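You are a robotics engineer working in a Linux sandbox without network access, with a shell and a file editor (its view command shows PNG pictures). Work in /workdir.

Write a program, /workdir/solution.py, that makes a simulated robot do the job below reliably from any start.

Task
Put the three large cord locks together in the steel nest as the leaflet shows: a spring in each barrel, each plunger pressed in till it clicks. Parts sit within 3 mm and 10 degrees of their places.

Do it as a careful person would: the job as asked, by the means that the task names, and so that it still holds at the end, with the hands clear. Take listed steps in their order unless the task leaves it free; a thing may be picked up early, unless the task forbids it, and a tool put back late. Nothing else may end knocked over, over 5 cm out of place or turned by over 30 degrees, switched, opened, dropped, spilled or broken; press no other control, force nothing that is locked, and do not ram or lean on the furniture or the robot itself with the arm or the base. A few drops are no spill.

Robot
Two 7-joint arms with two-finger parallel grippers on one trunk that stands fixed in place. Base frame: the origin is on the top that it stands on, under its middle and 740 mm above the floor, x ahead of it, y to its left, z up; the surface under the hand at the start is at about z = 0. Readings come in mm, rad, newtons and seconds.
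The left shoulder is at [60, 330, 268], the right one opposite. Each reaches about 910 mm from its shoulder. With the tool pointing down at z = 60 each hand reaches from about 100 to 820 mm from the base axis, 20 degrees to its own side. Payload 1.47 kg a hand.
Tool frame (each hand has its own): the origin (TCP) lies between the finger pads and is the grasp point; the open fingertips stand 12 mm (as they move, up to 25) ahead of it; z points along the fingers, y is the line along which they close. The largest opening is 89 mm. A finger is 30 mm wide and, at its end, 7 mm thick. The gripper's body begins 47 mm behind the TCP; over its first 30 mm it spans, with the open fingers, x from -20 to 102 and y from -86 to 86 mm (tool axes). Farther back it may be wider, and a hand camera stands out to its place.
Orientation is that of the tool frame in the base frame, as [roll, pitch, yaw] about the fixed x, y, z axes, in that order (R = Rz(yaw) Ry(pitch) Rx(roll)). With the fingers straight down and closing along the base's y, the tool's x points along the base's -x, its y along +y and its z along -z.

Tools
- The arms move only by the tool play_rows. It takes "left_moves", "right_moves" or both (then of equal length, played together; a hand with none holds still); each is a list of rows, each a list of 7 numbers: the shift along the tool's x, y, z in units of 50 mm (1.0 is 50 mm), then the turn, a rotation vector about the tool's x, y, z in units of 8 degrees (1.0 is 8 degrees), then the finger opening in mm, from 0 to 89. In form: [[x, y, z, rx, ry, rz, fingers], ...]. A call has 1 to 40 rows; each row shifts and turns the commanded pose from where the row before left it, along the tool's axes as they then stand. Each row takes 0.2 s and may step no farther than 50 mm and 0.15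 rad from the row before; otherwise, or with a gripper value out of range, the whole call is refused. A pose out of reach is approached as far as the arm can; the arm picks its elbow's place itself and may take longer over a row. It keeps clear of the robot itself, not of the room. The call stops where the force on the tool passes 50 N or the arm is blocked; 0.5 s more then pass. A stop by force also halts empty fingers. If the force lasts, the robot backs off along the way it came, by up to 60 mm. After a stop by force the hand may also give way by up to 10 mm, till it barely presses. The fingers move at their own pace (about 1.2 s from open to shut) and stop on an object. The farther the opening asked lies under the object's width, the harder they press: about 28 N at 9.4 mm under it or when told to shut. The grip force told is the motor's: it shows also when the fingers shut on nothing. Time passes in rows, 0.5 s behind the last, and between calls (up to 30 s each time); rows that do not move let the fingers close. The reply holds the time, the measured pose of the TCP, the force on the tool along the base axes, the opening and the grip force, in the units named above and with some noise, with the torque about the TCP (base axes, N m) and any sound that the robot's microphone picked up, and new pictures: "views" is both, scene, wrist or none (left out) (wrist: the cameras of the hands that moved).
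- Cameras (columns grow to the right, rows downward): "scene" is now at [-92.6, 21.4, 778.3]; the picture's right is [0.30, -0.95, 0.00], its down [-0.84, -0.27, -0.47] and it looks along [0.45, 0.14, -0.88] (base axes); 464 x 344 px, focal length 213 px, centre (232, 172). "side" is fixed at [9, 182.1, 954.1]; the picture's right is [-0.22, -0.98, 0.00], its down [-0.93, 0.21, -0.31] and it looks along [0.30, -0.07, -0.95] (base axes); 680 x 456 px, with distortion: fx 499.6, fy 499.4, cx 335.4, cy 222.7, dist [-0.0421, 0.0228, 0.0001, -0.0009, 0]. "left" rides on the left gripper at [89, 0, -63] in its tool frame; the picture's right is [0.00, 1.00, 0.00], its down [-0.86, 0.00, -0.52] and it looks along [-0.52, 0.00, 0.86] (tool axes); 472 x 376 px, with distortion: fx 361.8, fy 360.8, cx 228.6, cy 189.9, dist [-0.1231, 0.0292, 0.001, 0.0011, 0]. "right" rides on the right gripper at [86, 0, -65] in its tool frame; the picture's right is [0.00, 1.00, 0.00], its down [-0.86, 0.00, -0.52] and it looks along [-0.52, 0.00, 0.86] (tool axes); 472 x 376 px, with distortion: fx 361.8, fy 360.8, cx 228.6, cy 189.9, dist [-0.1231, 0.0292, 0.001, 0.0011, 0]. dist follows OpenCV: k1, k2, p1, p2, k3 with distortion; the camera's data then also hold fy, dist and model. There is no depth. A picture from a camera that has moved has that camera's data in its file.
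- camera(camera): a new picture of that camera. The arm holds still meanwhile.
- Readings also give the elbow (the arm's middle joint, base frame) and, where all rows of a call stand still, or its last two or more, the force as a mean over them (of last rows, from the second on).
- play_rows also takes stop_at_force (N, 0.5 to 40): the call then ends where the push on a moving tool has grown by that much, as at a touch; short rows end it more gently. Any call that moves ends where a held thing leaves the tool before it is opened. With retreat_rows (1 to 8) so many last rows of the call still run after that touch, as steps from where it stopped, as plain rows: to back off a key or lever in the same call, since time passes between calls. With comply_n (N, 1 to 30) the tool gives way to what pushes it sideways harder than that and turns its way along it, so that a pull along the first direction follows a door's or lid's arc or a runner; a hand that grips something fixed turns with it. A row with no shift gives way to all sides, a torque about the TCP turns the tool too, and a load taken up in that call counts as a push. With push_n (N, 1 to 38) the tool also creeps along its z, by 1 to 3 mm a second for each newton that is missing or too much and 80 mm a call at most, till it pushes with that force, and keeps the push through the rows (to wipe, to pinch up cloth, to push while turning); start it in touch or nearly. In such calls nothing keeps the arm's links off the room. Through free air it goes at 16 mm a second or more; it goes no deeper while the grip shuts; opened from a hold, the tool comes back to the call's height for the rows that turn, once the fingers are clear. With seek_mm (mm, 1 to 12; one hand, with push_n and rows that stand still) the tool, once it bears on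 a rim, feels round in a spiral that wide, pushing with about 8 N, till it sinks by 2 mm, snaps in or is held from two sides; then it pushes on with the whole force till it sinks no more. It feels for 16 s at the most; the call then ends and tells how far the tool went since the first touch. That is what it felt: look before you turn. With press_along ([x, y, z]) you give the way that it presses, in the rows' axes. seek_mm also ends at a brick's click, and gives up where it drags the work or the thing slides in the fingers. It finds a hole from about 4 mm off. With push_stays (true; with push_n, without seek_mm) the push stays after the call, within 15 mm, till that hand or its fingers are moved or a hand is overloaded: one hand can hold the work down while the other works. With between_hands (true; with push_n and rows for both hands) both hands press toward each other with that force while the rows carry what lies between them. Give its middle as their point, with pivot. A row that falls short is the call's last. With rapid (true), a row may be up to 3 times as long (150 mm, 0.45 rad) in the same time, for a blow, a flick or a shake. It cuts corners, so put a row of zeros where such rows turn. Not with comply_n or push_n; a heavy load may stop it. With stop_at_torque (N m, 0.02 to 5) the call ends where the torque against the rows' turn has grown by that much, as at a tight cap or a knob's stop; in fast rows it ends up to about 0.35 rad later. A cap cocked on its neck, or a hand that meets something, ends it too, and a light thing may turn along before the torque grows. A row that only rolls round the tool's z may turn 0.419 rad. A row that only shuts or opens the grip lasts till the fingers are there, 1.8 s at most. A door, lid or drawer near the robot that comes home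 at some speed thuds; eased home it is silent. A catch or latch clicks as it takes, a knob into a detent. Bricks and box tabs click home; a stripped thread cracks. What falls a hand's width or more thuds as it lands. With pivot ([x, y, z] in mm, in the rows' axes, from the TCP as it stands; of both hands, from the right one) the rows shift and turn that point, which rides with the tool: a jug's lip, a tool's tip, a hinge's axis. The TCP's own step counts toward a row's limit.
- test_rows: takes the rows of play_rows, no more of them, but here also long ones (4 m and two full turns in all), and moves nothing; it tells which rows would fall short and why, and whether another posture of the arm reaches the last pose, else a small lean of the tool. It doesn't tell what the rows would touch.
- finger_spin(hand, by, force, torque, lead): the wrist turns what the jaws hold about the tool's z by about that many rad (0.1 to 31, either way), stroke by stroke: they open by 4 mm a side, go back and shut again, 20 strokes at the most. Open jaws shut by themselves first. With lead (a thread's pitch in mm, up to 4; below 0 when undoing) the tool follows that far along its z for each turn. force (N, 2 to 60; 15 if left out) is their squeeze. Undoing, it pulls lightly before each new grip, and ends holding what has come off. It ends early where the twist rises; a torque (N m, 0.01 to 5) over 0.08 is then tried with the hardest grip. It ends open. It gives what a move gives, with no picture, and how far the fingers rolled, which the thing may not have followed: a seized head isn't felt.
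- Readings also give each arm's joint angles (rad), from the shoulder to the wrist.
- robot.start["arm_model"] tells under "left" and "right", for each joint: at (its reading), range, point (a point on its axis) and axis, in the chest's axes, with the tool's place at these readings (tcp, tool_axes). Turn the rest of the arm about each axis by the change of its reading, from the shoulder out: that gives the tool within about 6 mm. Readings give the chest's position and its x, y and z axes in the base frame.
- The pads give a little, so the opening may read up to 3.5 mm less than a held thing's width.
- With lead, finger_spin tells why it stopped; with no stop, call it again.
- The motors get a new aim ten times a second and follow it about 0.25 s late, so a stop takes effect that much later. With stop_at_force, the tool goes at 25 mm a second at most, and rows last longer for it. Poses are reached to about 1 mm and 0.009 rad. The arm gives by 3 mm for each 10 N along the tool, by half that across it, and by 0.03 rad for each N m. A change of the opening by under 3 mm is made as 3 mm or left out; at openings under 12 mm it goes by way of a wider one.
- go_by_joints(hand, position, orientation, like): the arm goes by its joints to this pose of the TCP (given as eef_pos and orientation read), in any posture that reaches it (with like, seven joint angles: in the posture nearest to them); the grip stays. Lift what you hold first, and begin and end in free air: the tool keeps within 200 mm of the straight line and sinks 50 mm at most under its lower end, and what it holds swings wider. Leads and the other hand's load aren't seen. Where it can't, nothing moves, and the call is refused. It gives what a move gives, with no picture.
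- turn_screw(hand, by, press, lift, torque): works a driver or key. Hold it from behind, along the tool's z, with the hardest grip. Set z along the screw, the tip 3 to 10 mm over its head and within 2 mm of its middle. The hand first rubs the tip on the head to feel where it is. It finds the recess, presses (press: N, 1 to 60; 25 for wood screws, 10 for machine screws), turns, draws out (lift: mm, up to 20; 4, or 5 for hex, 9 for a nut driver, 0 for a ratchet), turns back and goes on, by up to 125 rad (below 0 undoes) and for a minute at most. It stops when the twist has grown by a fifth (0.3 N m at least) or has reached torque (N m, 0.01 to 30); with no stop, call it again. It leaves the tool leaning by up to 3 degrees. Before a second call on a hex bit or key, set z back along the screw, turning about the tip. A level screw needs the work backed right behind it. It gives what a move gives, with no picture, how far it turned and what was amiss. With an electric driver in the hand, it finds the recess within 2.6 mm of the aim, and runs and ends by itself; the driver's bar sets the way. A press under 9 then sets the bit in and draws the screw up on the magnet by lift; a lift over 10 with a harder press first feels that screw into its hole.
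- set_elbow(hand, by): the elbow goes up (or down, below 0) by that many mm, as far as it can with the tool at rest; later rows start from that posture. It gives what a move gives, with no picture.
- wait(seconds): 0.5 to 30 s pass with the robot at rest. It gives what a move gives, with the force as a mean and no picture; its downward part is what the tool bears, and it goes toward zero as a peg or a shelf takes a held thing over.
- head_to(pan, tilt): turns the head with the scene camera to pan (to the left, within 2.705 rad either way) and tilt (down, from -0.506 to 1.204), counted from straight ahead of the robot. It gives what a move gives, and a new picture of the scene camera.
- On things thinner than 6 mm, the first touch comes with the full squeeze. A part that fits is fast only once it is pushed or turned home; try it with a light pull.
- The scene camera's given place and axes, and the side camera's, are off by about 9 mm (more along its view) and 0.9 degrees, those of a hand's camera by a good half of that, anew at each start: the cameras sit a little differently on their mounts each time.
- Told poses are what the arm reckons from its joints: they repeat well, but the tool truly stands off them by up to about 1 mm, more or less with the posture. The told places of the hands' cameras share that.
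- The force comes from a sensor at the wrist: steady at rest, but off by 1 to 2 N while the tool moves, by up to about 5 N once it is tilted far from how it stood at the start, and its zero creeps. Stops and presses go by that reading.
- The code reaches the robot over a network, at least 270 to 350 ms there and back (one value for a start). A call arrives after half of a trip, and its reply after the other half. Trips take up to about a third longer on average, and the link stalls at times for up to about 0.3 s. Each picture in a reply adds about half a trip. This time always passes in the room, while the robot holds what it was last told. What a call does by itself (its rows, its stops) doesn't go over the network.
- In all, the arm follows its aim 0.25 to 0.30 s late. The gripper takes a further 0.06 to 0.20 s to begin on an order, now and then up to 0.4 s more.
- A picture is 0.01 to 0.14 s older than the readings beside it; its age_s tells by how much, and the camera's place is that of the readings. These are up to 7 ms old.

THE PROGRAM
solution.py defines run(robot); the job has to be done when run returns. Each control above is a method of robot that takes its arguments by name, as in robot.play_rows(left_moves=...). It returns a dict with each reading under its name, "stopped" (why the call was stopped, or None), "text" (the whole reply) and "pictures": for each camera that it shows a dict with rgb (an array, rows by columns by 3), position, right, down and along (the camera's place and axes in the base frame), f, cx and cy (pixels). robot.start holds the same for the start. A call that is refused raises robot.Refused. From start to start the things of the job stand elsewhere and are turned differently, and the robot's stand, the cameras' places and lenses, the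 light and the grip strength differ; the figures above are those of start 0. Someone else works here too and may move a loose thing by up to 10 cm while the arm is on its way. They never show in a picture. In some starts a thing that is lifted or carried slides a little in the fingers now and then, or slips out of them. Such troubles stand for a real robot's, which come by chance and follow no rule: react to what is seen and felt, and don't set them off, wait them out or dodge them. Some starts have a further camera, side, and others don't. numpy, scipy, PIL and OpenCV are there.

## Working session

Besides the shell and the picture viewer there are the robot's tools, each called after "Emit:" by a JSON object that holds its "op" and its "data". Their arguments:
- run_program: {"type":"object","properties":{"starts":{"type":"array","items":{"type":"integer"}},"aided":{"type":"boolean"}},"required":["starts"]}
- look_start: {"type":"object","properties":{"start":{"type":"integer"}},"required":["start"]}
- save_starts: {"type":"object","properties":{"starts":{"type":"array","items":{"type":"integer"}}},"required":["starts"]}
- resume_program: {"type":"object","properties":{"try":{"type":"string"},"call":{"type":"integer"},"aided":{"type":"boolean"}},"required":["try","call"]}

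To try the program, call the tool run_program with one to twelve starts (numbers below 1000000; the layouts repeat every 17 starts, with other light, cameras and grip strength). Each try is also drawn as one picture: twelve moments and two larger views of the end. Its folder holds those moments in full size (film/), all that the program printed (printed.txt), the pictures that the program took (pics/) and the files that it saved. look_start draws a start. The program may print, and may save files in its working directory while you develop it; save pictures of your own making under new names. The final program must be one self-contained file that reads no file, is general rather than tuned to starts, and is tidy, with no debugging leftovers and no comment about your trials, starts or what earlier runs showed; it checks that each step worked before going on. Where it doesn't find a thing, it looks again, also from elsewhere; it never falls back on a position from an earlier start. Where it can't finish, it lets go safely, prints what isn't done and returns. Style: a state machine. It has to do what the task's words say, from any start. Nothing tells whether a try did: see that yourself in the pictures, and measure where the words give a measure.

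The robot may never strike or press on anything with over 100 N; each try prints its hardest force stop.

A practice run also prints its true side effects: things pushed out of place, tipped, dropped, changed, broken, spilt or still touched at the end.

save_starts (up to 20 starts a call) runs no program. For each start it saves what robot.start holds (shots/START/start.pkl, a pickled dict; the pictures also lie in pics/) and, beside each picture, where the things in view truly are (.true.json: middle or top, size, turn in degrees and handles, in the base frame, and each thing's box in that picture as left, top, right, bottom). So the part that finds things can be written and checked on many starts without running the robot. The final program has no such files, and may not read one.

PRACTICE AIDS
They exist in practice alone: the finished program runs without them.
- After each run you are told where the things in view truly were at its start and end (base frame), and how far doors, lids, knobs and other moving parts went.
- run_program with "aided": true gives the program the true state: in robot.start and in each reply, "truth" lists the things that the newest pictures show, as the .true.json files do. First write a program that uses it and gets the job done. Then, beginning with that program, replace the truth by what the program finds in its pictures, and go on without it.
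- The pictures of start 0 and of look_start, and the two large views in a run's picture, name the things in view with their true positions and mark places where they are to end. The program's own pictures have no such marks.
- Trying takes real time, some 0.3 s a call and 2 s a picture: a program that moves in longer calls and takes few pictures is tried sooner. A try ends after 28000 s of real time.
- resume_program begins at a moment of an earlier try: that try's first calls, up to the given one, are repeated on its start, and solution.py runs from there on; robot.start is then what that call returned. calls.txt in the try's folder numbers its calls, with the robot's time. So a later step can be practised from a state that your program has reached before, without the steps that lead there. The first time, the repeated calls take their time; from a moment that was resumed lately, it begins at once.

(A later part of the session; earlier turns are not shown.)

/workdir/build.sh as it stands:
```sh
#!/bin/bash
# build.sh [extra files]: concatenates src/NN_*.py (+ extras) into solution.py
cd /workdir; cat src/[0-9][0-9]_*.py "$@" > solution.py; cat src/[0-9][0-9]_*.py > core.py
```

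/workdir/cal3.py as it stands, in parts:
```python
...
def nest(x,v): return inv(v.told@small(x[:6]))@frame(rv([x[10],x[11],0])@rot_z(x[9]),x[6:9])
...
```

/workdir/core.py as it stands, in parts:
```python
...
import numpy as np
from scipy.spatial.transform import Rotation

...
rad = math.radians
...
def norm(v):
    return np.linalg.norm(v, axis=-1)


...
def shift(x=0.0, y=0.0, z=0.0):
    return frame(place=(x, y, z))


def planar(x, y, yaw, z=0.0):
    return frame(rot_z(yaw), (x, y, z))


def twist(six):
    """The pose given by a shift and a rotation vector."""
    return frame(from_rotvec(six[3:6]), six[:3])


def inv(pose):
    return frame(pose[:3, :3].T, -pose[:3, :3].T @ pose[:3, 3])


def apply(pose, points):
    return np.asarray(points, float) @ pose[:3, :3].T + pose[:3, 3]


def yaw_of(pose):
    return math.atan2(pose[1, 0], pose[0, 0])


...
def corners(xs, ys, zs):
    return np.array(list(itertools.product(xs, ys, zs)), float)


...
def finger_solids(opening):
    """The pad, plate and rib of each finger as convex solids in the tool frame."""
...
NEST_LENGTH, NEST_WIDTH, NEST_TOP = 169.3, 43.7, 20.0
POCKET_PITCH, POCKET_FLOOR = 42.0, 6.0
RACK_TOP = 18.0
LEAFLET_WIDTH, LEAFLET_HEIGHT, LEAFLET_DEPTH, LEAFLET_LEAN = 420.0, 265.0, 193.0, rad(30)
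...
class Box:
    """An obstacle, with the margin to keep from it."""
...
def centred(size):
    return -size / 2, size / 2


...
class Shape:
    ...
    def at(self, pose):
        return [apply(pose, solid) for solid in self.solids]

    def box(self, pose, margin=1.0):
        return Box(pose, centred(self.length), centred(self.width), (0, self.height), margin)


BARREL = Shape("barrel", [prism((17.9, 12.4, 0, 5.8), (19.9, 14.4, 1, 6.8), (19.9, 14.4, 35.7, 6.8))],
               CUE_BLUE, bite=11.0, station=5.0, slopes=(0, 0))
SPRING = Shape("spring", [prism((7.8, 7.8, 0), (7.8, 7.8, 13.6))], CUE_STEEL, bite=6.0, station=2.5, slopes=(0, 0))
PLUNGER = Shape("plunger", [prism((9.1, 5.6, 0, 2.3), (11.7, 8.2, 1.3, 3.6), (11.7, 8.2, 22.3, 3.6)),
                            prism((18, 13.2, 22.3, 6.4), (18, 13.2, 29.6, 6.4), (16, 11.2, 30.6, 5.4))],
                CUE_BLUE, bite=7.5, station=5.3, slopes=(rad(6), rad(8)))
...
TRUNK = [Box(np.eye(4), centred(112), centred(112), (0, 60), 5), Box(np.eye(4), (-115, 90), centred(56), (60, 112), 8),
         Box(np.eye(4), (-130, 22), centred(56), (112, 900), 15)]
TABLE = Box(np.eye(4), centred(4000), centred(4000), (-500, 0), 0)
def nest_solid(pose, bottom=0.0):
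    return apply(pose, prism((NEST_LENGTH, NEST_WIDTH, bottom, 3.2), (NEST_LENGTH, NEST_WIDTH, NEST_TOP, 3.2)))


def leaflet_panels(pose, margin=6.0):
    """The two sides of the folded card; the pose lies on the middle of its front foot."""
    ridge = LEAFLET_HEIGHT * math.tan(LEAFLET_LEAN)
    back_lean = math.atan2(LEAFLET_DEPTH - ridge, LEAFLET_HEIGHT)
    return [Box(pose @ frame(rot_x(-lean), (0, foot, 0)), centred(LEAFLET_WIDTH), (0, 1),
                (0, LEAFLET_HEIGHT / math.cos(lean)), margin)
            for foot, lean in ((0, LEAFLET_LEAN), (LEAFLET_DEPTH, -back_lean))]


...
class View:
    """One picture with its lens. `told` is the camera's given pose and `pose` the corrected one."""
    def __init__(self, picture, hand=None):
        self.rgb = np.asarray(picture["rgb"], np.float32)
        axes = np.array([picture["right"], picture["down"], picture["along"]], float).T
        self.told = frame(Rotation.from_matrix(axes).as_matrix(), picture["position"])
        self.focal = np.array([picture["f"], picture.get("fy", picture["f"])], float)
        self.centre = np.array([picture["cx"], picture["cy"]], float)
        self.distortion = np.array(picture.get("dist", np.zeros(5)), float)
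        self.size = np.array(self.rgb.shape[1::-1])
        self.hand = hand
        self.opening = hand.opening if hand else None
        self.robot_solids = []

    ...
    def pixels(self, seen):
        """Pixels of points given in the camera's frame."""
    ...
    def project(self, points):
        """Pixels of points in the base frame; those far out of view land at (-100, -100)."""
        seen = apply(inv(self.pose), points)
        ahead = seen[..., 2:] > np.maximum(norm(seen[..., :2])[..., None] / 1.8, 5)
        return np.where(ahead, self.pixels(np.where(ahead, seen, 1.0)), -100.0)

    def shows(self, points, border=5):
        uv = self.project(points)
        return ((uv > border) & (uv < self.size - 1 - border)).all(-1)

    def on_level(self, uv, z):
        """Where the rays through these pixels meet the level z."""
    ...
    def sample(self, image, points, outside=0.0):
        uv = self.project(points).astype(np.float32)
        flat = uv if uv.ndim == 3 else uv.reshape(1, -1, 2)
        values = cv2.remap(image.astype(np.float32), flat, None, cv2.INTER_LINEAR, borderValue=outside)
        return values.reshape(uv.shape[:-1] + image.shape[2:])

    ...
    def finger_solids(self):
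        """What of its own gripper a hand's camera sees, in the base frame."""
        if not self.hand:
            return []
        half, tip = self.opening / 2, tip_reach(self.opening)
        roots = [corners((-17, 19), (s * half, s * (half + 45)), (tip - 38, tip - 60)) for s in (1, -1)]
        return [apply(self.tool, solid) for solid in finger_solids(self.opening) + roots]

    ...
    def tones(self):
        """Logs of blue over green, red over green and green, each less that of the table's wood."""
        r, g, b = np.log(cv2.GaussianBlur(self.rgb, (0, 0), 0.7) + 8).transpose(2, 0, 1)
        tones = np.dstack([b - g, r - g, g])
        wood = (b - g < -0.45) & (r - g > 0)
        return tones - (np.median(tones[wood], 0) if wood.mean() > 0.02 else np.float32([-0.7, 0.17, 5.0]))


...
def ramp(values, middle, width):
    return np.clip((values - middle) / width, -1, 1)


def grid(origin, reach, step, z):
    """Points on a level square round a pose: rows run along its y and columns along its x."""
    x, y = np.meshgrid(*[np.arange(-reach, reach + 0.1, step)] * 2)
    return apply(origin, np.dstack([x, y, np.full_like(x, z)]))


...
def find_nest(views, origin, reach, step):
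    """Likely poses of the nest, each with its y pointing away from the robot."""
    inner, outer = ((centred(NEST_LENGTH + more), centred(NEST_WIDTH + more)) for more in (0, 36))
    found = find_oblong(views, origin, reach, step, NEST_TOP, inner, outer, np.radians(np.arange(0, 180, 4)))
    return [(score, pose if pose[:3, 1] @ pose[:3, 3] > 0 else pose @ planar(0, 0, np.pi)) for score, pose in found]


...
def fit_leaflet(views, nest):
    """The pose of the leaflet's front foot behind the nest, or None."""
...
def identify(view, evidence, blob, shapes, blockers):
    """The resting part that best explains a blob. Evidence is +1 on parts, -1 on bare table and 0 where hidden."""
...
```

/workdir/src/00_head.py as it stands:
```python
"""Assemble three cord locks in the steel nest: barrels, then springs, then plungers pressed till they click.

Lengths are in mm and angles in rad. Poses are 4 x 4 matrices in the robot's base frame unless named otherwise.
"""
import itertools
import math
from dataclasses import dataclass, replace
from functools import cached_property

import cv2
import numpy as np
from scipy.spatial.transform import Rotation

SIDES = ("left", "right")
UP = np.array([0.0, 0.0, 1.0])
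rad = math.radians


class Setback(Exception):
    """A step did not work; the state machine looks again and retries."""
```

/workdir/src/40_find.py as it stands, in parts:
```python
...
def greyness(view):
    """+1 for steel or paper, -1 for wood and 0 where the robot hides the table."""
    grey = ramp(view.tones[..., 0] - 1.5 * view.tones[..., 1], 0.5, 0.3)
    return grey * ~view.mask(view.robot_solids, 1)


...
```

```bash
cd /workdir && cat > src/50_bench.py <<'E'
# ---------------------------------------------------------------- what is known of the bench

class Bench:
    """The room, the nest with what is in it, the racks, the leaflet and the loose parts."""
    PLAN_REACH, PLAN_STEP = 600, 2

    def __init__(self, nest, extent):
        self.nest, self.extent, self.plan_origin = nest, extent, nest
        self.leaflet, self.racks, self.loose = None, [], []
        self.rack_plan = np.zeros((2 * self.PLAN_REACH // self.PLAN_STEP + 1,) * 2, np.uint8)
        self.stacks = [{}, {}, {}]    # for each pocket: shape -> pose in the nest's frame

    def pocket(self, index, z=POCKET_FLOOR):
        return self.nest @ shift((index - 1) * POCKET_PITCH, 0, z)

    def fitted(self):
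        """Shape and pose of each part that shows in the nest."""
        return [(shape, self.nest @ pose) for stack in self.stacks for shape, pose in stack.items() if shape is not SPRING]

    def nest_boxes(self):
        return ([Box(self.nest, centred(NEST_LENGTH), centred(NEST_WIDTH), (0, NEST_TOP), 0.5)]
                + [shape.box(pose, 0.5) for shape, pose in self.fitted()])

    def boxes(self, without=None):
        left, right, back = self.extent
        wide, high = centred(3000), (0, 2000)
        boxes = [TABLE, *TRUNK, Box(self.nest, (left - 500, left), wide, high, 10),
                 Box(self.nest, (right, right + 500), wide, high, 20), Box(self.nest, wide, (back, back + 500), high, 20)]
        if self.leaflet is None:
            return boxes + [Box(self.nest, centred(800), (90, back), (0, LEAFLET_HEIGHT), 10)]
        return (boxes + leaflet_panels(self.leaflet) + self.racks + self.nest_boxes()
                + [part.shape.box(part.pose) for part in self.loose if part is not without])

    def on_table(self, points, border=25):
        x, y, _ = np.moveaxis(apply(inv(self.nest), points), -1, 0)
        left, right, back = self.extent
        return (x > left + border) & (x < right - border) & (np.abs(y) < back - border)

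    def covers(self, view):
        """The solids that may hide loose parts in a picture and whose own colours mean nothing."""
        panels = [box.corners for box in leaflet_panels(self.leaflet)]
        return [*view.finger_solids(), *view.robot_solids, *view.load_solids, np.vstack(panels),
                *(solid for shape, pose in self.fitted() for solid in shape.at(pose))]

    def update_racks(self, view, hidden):
        brown = cv2.GaussianBlur(view.tones[..., 0] + 3 * view.tones[..., 1], (0, 0), 1)
        brown = np.where(brown > 0.3, 1.0, -1.0) * ~(hidden | (view.tones[..., 0] > 0.65))
        foot, top = (grid(self.plan_origin, self.PLAN_REACH, self.PLAN_STEP, z) for z in (2, RACK_TOP - 2))
        near = self.on_table(foot) & (norm(foot - view.pose[:3, 3]) < 1.8 * view.pose[2, 3])
        both = np.minimum(view.sample(brown, foot), view.sample(brown, top)) * near
        self.rack_plan[both > 0.5], self.rack_plan[both < -0.5] = 1, 0
        clean = cv2.morphologyEx(self.rack_plan, cv2.MORPH_CLOSE, np.ones((3, 3), np.uint8))
        clean = cv2.morphologyEx(clean, cv2.MORPH_OPEN, np.ones((7, 7), np.uint8))
        self.racks = []
        for contour in cv2.findContours(clean, cv2.RETR_EXTERNAL, cv2.CHAIN_APPROX_SIMPLE)[0]:
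            centre, size, angle = cv2.minAreaRect(contour * np.float32(self.PLAN_STEP) - self.PLAN_REACH)
            if size[0] * size[1] > 900:
                pose = self.plan_origin @ planar(*centre, rad(angle))
                self.racks.append(Box(pose, centred(size[0] + 4), centred(size[1] + 4), (0, RACK_TOP), 1.5))

    def evidence(self, view, hidden):
        """+1 where a picture shows a loose part, -1 on bare table and 0 where it cannot tell."""
        blue, red, _ = view.tones.transpose(2, 0, 1)
        wood = (blue < 0.25).astype(np.float32)
        level = cv2.blur(blue * wood, (61, 61)) / (cv2.blur(wood, (61, 61)) + 1e-3)
        blocks = view.mask([nest_solid(self.nest)], 3) | view.mask(
            [apply(box.pose, corners(*np.c_[-box.half - 2, box.half + 2])) for box in self.racks], 2)
        evidence = np.where(blocks, ramp(blue - red, 1.2, 0.15).clip(0), ramp(blue - level, 0.28, 0.12))
        coarse = cv2.resize(np.dstack(np.meshgrid(*map(np.arange, view.size))).astype(np.float32), (60, 48))
        ground = view.on_level(coarse, 0)
        near = self.on_table(ground) & (norm(ground - view.pose[:3, 3]) < 2.2 * view.pose[2, 3])
        evidence *= ~hidden * cv2.resize(near.astype(np.uint8), tuple(view.size))
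        return np.where(ndimage.binary_fill_holes(evidence > 0) & (evidence < 0.5), 0.5, evidence)

    def scan(self, view):
        """Bring the racks and loose parts up to date with a picture."""
        covers = self.covers(view)
        hidden = view.mask(covers, 4)
        self.update_racks(view, hidden | view.mask([nest_solid(self.nest)], 3))
        evidence = self.evidence(view, hidden)
        plastic = view.tones[..., 0] - view.tones[..., 1] - 0.3 * view.tones[..., 2] > 1.75
        open_ground, kept = evidence.copy(), []
        for part in self.loose:
            mask = view.mask(part.solids)
            cover, whole = evidence[mask], view.shows(np.vstack(part.solids), 0).all()
            if (cover < -0.5).sum() > 0.6 * max(len(cover), 20) and (whole or part.seen_from < 250):
                continue
            clear = whole and (cover != 0).mean() > 0.9
            closer = norm(view.pose[:3, 3] - part.middle) < max(0.9 * part.seen_from, 190)
            kept.append(part)
            if not (clear and closer) and (cover < -0.5).sum() < 0.25 * max(len(cover), 20):
                open_ground[view.mask(part.solids, 4)] = 0
        self.loose = kept
        for _ in range(14):
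            count, labels, stats, centres = cv2.connectedComponentsWithStats((open_ground > 0).astype(np.uint8))
            ground = view.on_level(centres[1:], 7)
            areas = stats[1:, 4] * (norm(ground - view.pose[:3, 3]) / view.focal[0]) ** 2
            if count == 1 or areas.max() < 20:
                break
            blob = labels == areas.argmax() + 1
            shapes = (BARREL, PLUNGER) if plastic[blob].mean() > 0.15 else (SPRING,)
            if areas.max() < (260 if SPRING in shapes else 2500):
                filled, visible, part = identify(view, open_ground, blob, shapes, covers)
                if filled > 0.7 and visible > 0.5:
                    self.note(replace(part, seen_from=part.seen_from * (1 if visible > 0.8 else 3)))
                    blob &= view.mask(part.solids, 2 + int(600 / part.seen_from))
            open_ground[blob] = 0

    def note(self, new):
        """Take a sighting in, unless a better one of the same place is known."""
        reach = 9 if new.shape is SPRING else 22
        same = [old for old in self.loose
                if (old.shape is SPRING) == (new.shape is SPRING) and norm((old.middle - new.middle)[:2]) < reach]
        if any(new.seen_from > max(1.5 * old.seen_from, 330) for old in same):
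            return
        for old in same:
            if old.ends_known and (old.shape, old.lying) == (new.shape, new.lying) == (BARREL, True):
                turned = old.spot[:3, 0] @ new.spot[:3, 0] < 0
                new = replace(new, spot=new.spot @ planar(0, 0, np.pi * turned), ends_known=True)
        self.loose = [old for old in self.loose if old not in same] + [new]


E
sed -i 's/from scipy.spatial.transform import Rotation/from scipy import ndimage\nfrom scipy.spatial.transform import Rotation/' src/00_head.py
sed -i 's/        self.robot_solids = \[\]/        self.robot_solids, self.load_solids = [], []/' src/30_view.py
./build.sh
cat > viz.py <<'E'
import cv2,numpy as np
def draw_solids(im,v,solids,col,k=1):
    for s in solids:
        seen=(np.asarray(s)-v.pose[:3,3])@v.pose[:3,:3]
        if seen[:,2].min()<8: continue
        flat=(seen[:,:2]/seen[:,2:]).astype(np.float32); o=cv2.convexHull(flat*360,returnPoints=False).ravel(); p=flat[o]
        t=np.linspace(0,1,8,endpoint=False)[:,None]; rim=(p[:,None]*(1-t)+np.roll(p,-1,0)[:,None]*t).reshape(-1,2)
        rim=rim/np.maximum(np.linalg.norm(rim,axis=1)[:,None]/1.8,1)
        uv=v.pixels(np.c_[rim,np.ones(len(rim))])
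        cv2.polylines(im,[np.round(((uv+.5)*k-.5)*8).astype(np.int32)],True,col,1,cv2.LINE_AA,3)
def base(v,k=1,g=0.8):
    return cv2.resize((255*(v.rgb[...,::-1]/255)**g).astype(np.uint8),None,fx=k,fy=k,interpolation=cv2.INTER_CUBIC)
def draw_bench(v,b,C,k=1,text=''):
    im=base(v,k)
    draw_solids(im,v,[C['oval'](169.3,43.7,20,3.2)@b.nest[:3,:3].T+b.nest[:3,3]],(0,0,255),k)
    draw_solids(im,v,[x.corners for x in b.racks],(255,0,255),k)
    if b.leaflet is not None: draw_solids(im,v,[C['leaflet_panels'](b.leaflet)[0].corners],(255,0,0),k)
    draw_solids(im,v,v.finger_solids()[:6],(255,255,0),k)
    draw_solids(im,v,v.load_solids,(0,128,255),k)
    for s,p in b.fitted(): draw_solids(im,v,s.at(p),(0,255,255),k)
    for p in b.loose:
        draw_solids(im,v,p.solids,(0,255,0),k); u=v.project(p.middle)*k
        cv2.putText(im,p.shape.name[0]+p.rest[0],(int(u[0])+12,int(u[1])),0,0.4,(0,0,255),1)
    cv2.putText(im,text,(3,14),0,0.5,(0,0,255),1)
    return im
def sheet(ims,cols,out='v/m.png'):
    H=max(i.shape[0] for i in ims); W=max(i.shape[1] for i in ims); rows=-(-len(ims)//cols)
    M=np.zeros((H*rows,W*cols,3),np.uint8)
    for k,i in enumerate(ims): M[k//cols*H:k//cols*H+i.shape[0],k%cols*W:k%cols*W+i.shape[1]]=i
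    cv2.imwrite(out,M)
E
cat > t3.py <<'E'
from stats import *
import core,time,types
from viz import *
xc,M=pickle.load(open('cal2.pkl','rb'))
L=pickle.load(open('runs/003_start0/log.pkl','rb'))
V=[]
for t,c,r,l in L:
    h=types.SimpleNamespace(mount=M,correction=twist(xc[:6]),opening=l['right_gripper_width'])
    v=View(r['pictures']['right'],h); v.robot_solids=[b.corners for b in TRUNK[:2]]; V.append(v)
N=planar(xc[6],xc[7],-np.pi/2)
print(find_nest([V[3]],N@planar(20,10,0.03),120,1.5)[0])
b=Bench(N,(-620,620,400)); t=time.time(); b.leaflet=fit_leaflet([V[3],V[0]],N); print(b.leaflet@shift(y=96.5),np.degrees(yaw_of(b.leaflet)),time.time()-t)
ims=[]
for k in (3,0,4,6,7,8,9,10,11,12,15,5):
    t=time.time(); b.scan(V[k]); print(k,round(time.time()-t,2),[f'{p.shape.name[0]}{p.rest[0]} {p.pose[0,3]:.1f} {p.pose[1,3]:.1f} {np.degrees(yaw_of(p.spot)):.0f} d{p.seen_from:.0f}' for p in b.loose])
    ims.append(draw_bench(V[k],b,vars(core),1,str(k)))
sheet(ims,4)
E
python3 t3.py
```

```text
Traceback (most recent call last):
  File "/workdir/t3.py", line 7, in <module>
    for t,c,r,l in L:
        ^^^^^^^
ValueError: not enough values to unpack (expected 4, got 3)
```

View /workdir/v/m.png

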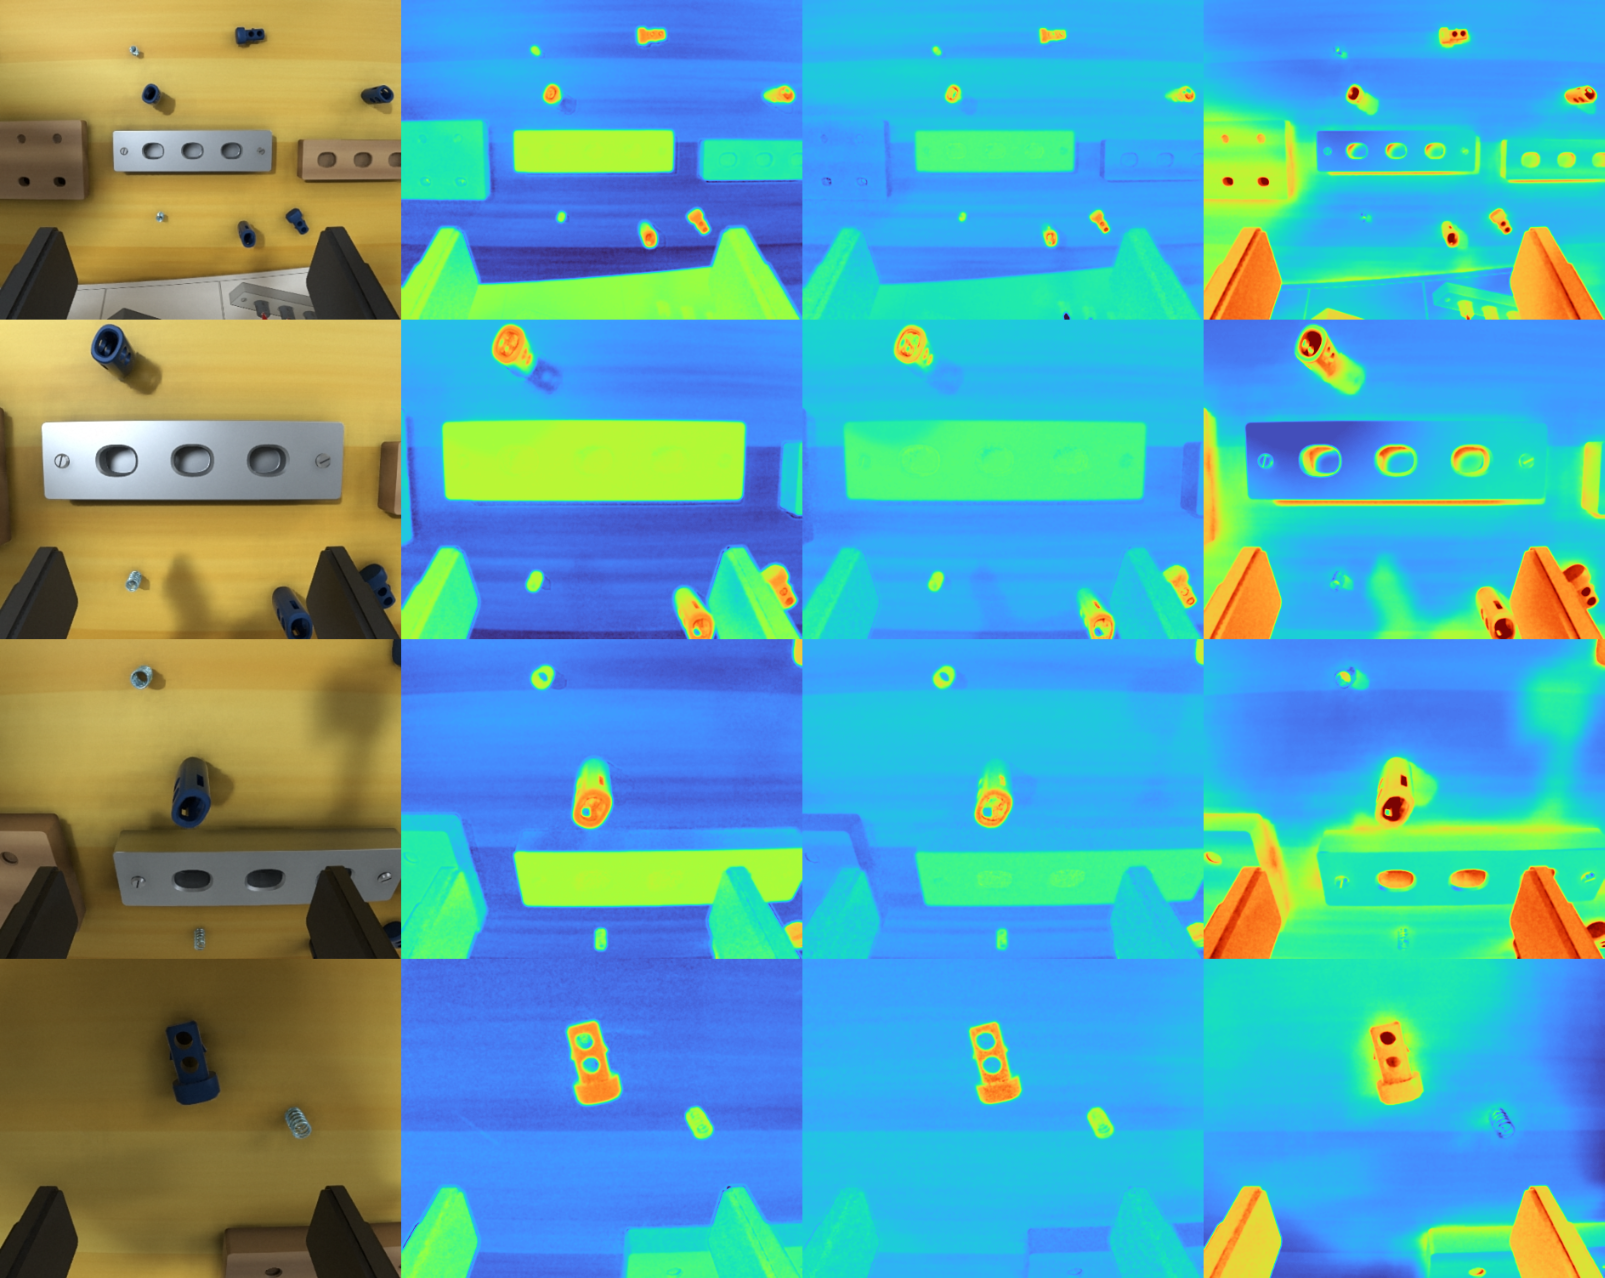

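```bash
cd /workdir && sed -i "s/for t,c,r,l in L:/for t,c,r in L:/; s/opening=l\['right_gripper_width'\]/opening=float(t[4:]) if t.startswith('fing') else 89./" t3.py && python3 t3.py
```

```text
(np.float64(0.9226229786872864), array([[ 2.99955002e-02,  9.99550034e-01,  0.00000000e+00,
         3.57904545e+02],
       [-9.99550034e-01,  2.99955002e-02,  0.00000000e+00,
         1.24175192e+02],
       [ 0.00000000e+00,  0.00000000e+00,  1.00000000e+00,
         0.00000000e+00],
       [ 0.00000000e+00,  0.00000000e+00,  0.00000000e+00,
         1.00000000e+00]]))
[[ 8.09760257e-02  9.96716049e-01  0.00000000e+00  6.08478921e+02]
 [-9.96716049e-01  8.09760257e-02  0.00000000e+00  1.20663700e+02]
 [ 0.00000000e+00  0.00000000e+00  1.00000000e+00  0.00000000e+00]
 [ 0.00000000e+00  0.00000000e+00  0.00000000e+00  1.00000000e+00]] -85.35533008034307 0.307281494140625Traceback (most recent call last):
  File "/workdir/t3.py", line 15, in <module>
    t=time.time(); b.scan(V[k]); print(k,round(time.time()-t,2),[f'{p.shape.name[0]}{p.rest[0]} {p.pose[0,3]:.1f} {p.pose[1,3]:.1f} {np.degrees(yaw_of(p.spot)):.0f} d{p.seen_from:.0f}' for p in b.loose])
                   ~~~~~~^^^^^^
  File "/workdir/core.py", line 802, in scan
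    self.update_racks(view, hidden | view.mask([nest_solid(self.nest)], 3))
    ~~~~~~~~~~~~~~~~~^^^^^^^^^^^^^^^^^^^^^^^^^^^^^^^^^^^^^^^^^^^^^^^^^^^^^^
  File "/workdir/core.py", line 779, in update_racks
    centre, size, angle = cv2.minAreaRect(contour * np.float32(self.PLAN_STEP) - self.PLAN_REACH)
                          ~~~~~~~~~~~~~~~^^^^^^^^^^^^^^^^^^^^^^^^^^^^^^^^^^^^^^^^^^^^^^^^^^^^^^^^
cv2.error: OpenCV(4.12.0) /io/opencv/modules/imgproc/src/convhull.cpp:143: error: (-215:Assertion failed) total >= 0 && (depth == CV_32F || depth == CV_32S) in function 'convexHull'
```

```bash
cd /workdir && sed -i 's/contour \* np.float32(self.PLAN_STEP) - self.PLAN_REACH/contour * self.PLAN_STEP - self.PLAN_REACH/' src/50_bench.py && sed -i 's/return grey \* ~view.mask(view.robot_solids, 1)/return grey * ~view.mask(view.robot_solids + view.finger_solids(), 3 if view.hand else 1)/' src/40_find.py && ./build.sh && python3 t3.py | tail -17
```

```text
         1.00000000e+00]]))
[[ 8.08954393e-02  9.96722593e-01  0.00000000e+00  6.10499520e+02]
 [-9.96722593e-01  8.08954393e-02  0.00000000e+00  9.57878122e+01]
 [ 0.00000000e+00  0.00000000e+00  1.00000000e+00  0.00000000e+00]
 [ 0.00000000e+00  0.00000000e+00  0.00000000e+00  1.00000000e+00]] -85.35996254195958 0.30213260650634766
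3 0.74 ['bu 295.6 327.8 60 d388', 'pf 229.2 203.4 -83 d360', 'pf 453.8 256.7 -144 d377', 'bu 449.8 184.6 8 d353', 'pu 296.4 82.1 142 d335', 'su 433.3 88.0 1 d355', 'su 248.1 62.1 0 d355']
0 0.14 ['bu 295.6 327.8 60 d388', 'pf 229.2 203.4 -83 d360', 'pf 453.8 256.7 -144 d377', 'bu 449.8 184.6 8 d353', 'pu 296.4 82.1 142 d335', 'su 433.3 88.0 1 d355', 'su 248.1 62.1 0 d355']
4 0.31 ['bu 295.6 327.8 60 d388', 'pf 229.2 203.4 -83 d360', 'pf 453.8 256.7 -144 d377', 'bu 449.8 184.6 8 d353', 'su 248.1 62.1 0 d355', 'bu 299.1 82.8 158 d184', 'su 433.6 87.9 -3 d203']
6 0.34 ['bu 295.6 327.8 60 d388', 'pf 229.2 203.4 -83 d360', 'pf 453.8 256.7 -144 d377', 'bu 449.8 184.6 8 d353', 'su 433.6 87.9 -3 d203', 'bu 298.9 82.5 161 d146', 'su 248.9 61.9 -2 d141']
7 0.29 ['bu 295.6 327.8 60 d388', 'pf 229.2 203.4 -83 d360', 'pf 453.8 256.7 -144 d377', 'bu 449.8 184.6 8 d353', 'su 433.6 87.9 -3 d203', 'bu 298.7 82.8 164 d146', 'su 248.7 62.3 -2 d146']
8 0.28 ['bu 295.6 327.8 60 d388', 'pf 229.2 203.4 -83 d360', 'pf 453.8 256.7 -144 d377', 'bu 449.8 184.6 8 d353', 'su 433.6 87.9 -3 d203', 'bu 298.5 82.5 155 d152', 'su 248.7 61.9 -2 d172']
9 0.39 ['bu 295.6 327.8 60 d388', 'pf 229.2 203.4 -83 d360', 'pf 453.8 256.7 -144 d377', 'bu 449.8 184.6 8 d353', 'su 433.6 87.9 -3 d203', 'bu 298.5 82.5 155 d152', 'su 248.7 61.9 -2 d172', 'pf 204.9 -158.3 14 d112', 'su 246.9 -108.2 -4 d112']
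10 0.34 ['bu 295.6 327.8 60 d388', 'pf 229.2 203.4 -83 d360', 'pf 453.8 256.7 -144 d377', 'bu 449.8 184.6 8 d353', 'su 433.6 87.9 -3 d203', 'bu 298.5 82.5 155 d152', 'su 248.7 61.9 -2 d172', 'pf 205.0 -158.4 14 d121', 'su 247.2 -108.1 -0 d139']
11 0.31 ['bu 295.6 327.8 60 d388', 'pf 229.2 203.4 -83 d360', 'pf 453.8 256.7 -144 d377', 'bu 449.8 184.6 8 d353', 'su 433.6 87.9 -3 d203', 'bu 298.5 82.5 155 d152', 'su 248.7 61.9 -2 d172', 'pf 204.8 -158.1 14 d131', 'su 246.9 -107.9 2 d142']
12 0.37 ['bu 295.6 327.8 60 d388', 'pf 229.2 203.4 -83 d360', 'pf 453.8 256.7 -144 d377', 'bu 449.8 184.6 8 d353', 'su 433.6 87.9 -3 d203', 'bu 298.5 82.5 155 d152', 'su 248.7 61.9 -2 d172', 'pf 204.1 -158.7 14 d132', 'su 246.1 -108.5 1 d122']
15 0.14 ['bu 295.6 327.8 60 d388', 'pf 229.2 203.4 -83 d360', 'pf 453.8 256.7 -144 d377', 'bu 449.8 184.6 8 d353', 'su 433.6 87.9 -3 d203', 'bu 298.5 82.5 155 d152', 'su 248.7 61.9 -2 d172', 'pf 204.1 -158.7 14 d132', 'su 246.1 -108.5 1 d122']
5 0.13 ['bu 295.6 327.8 60 d388', 'pf 229.2 203.4 -83 d360', 'pf 453.8 256.7 -144 d377', 'bu 449.8 184.6 8 d353', 'su 433.6 87.9 -3 d203', 'bu 298.5 82.5 155 d152', 'su 248.7 61.9 -2 d172', 'pf 204.1 -158.7 14 d132', 'su 246.1 -108.5 1 d122']
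```

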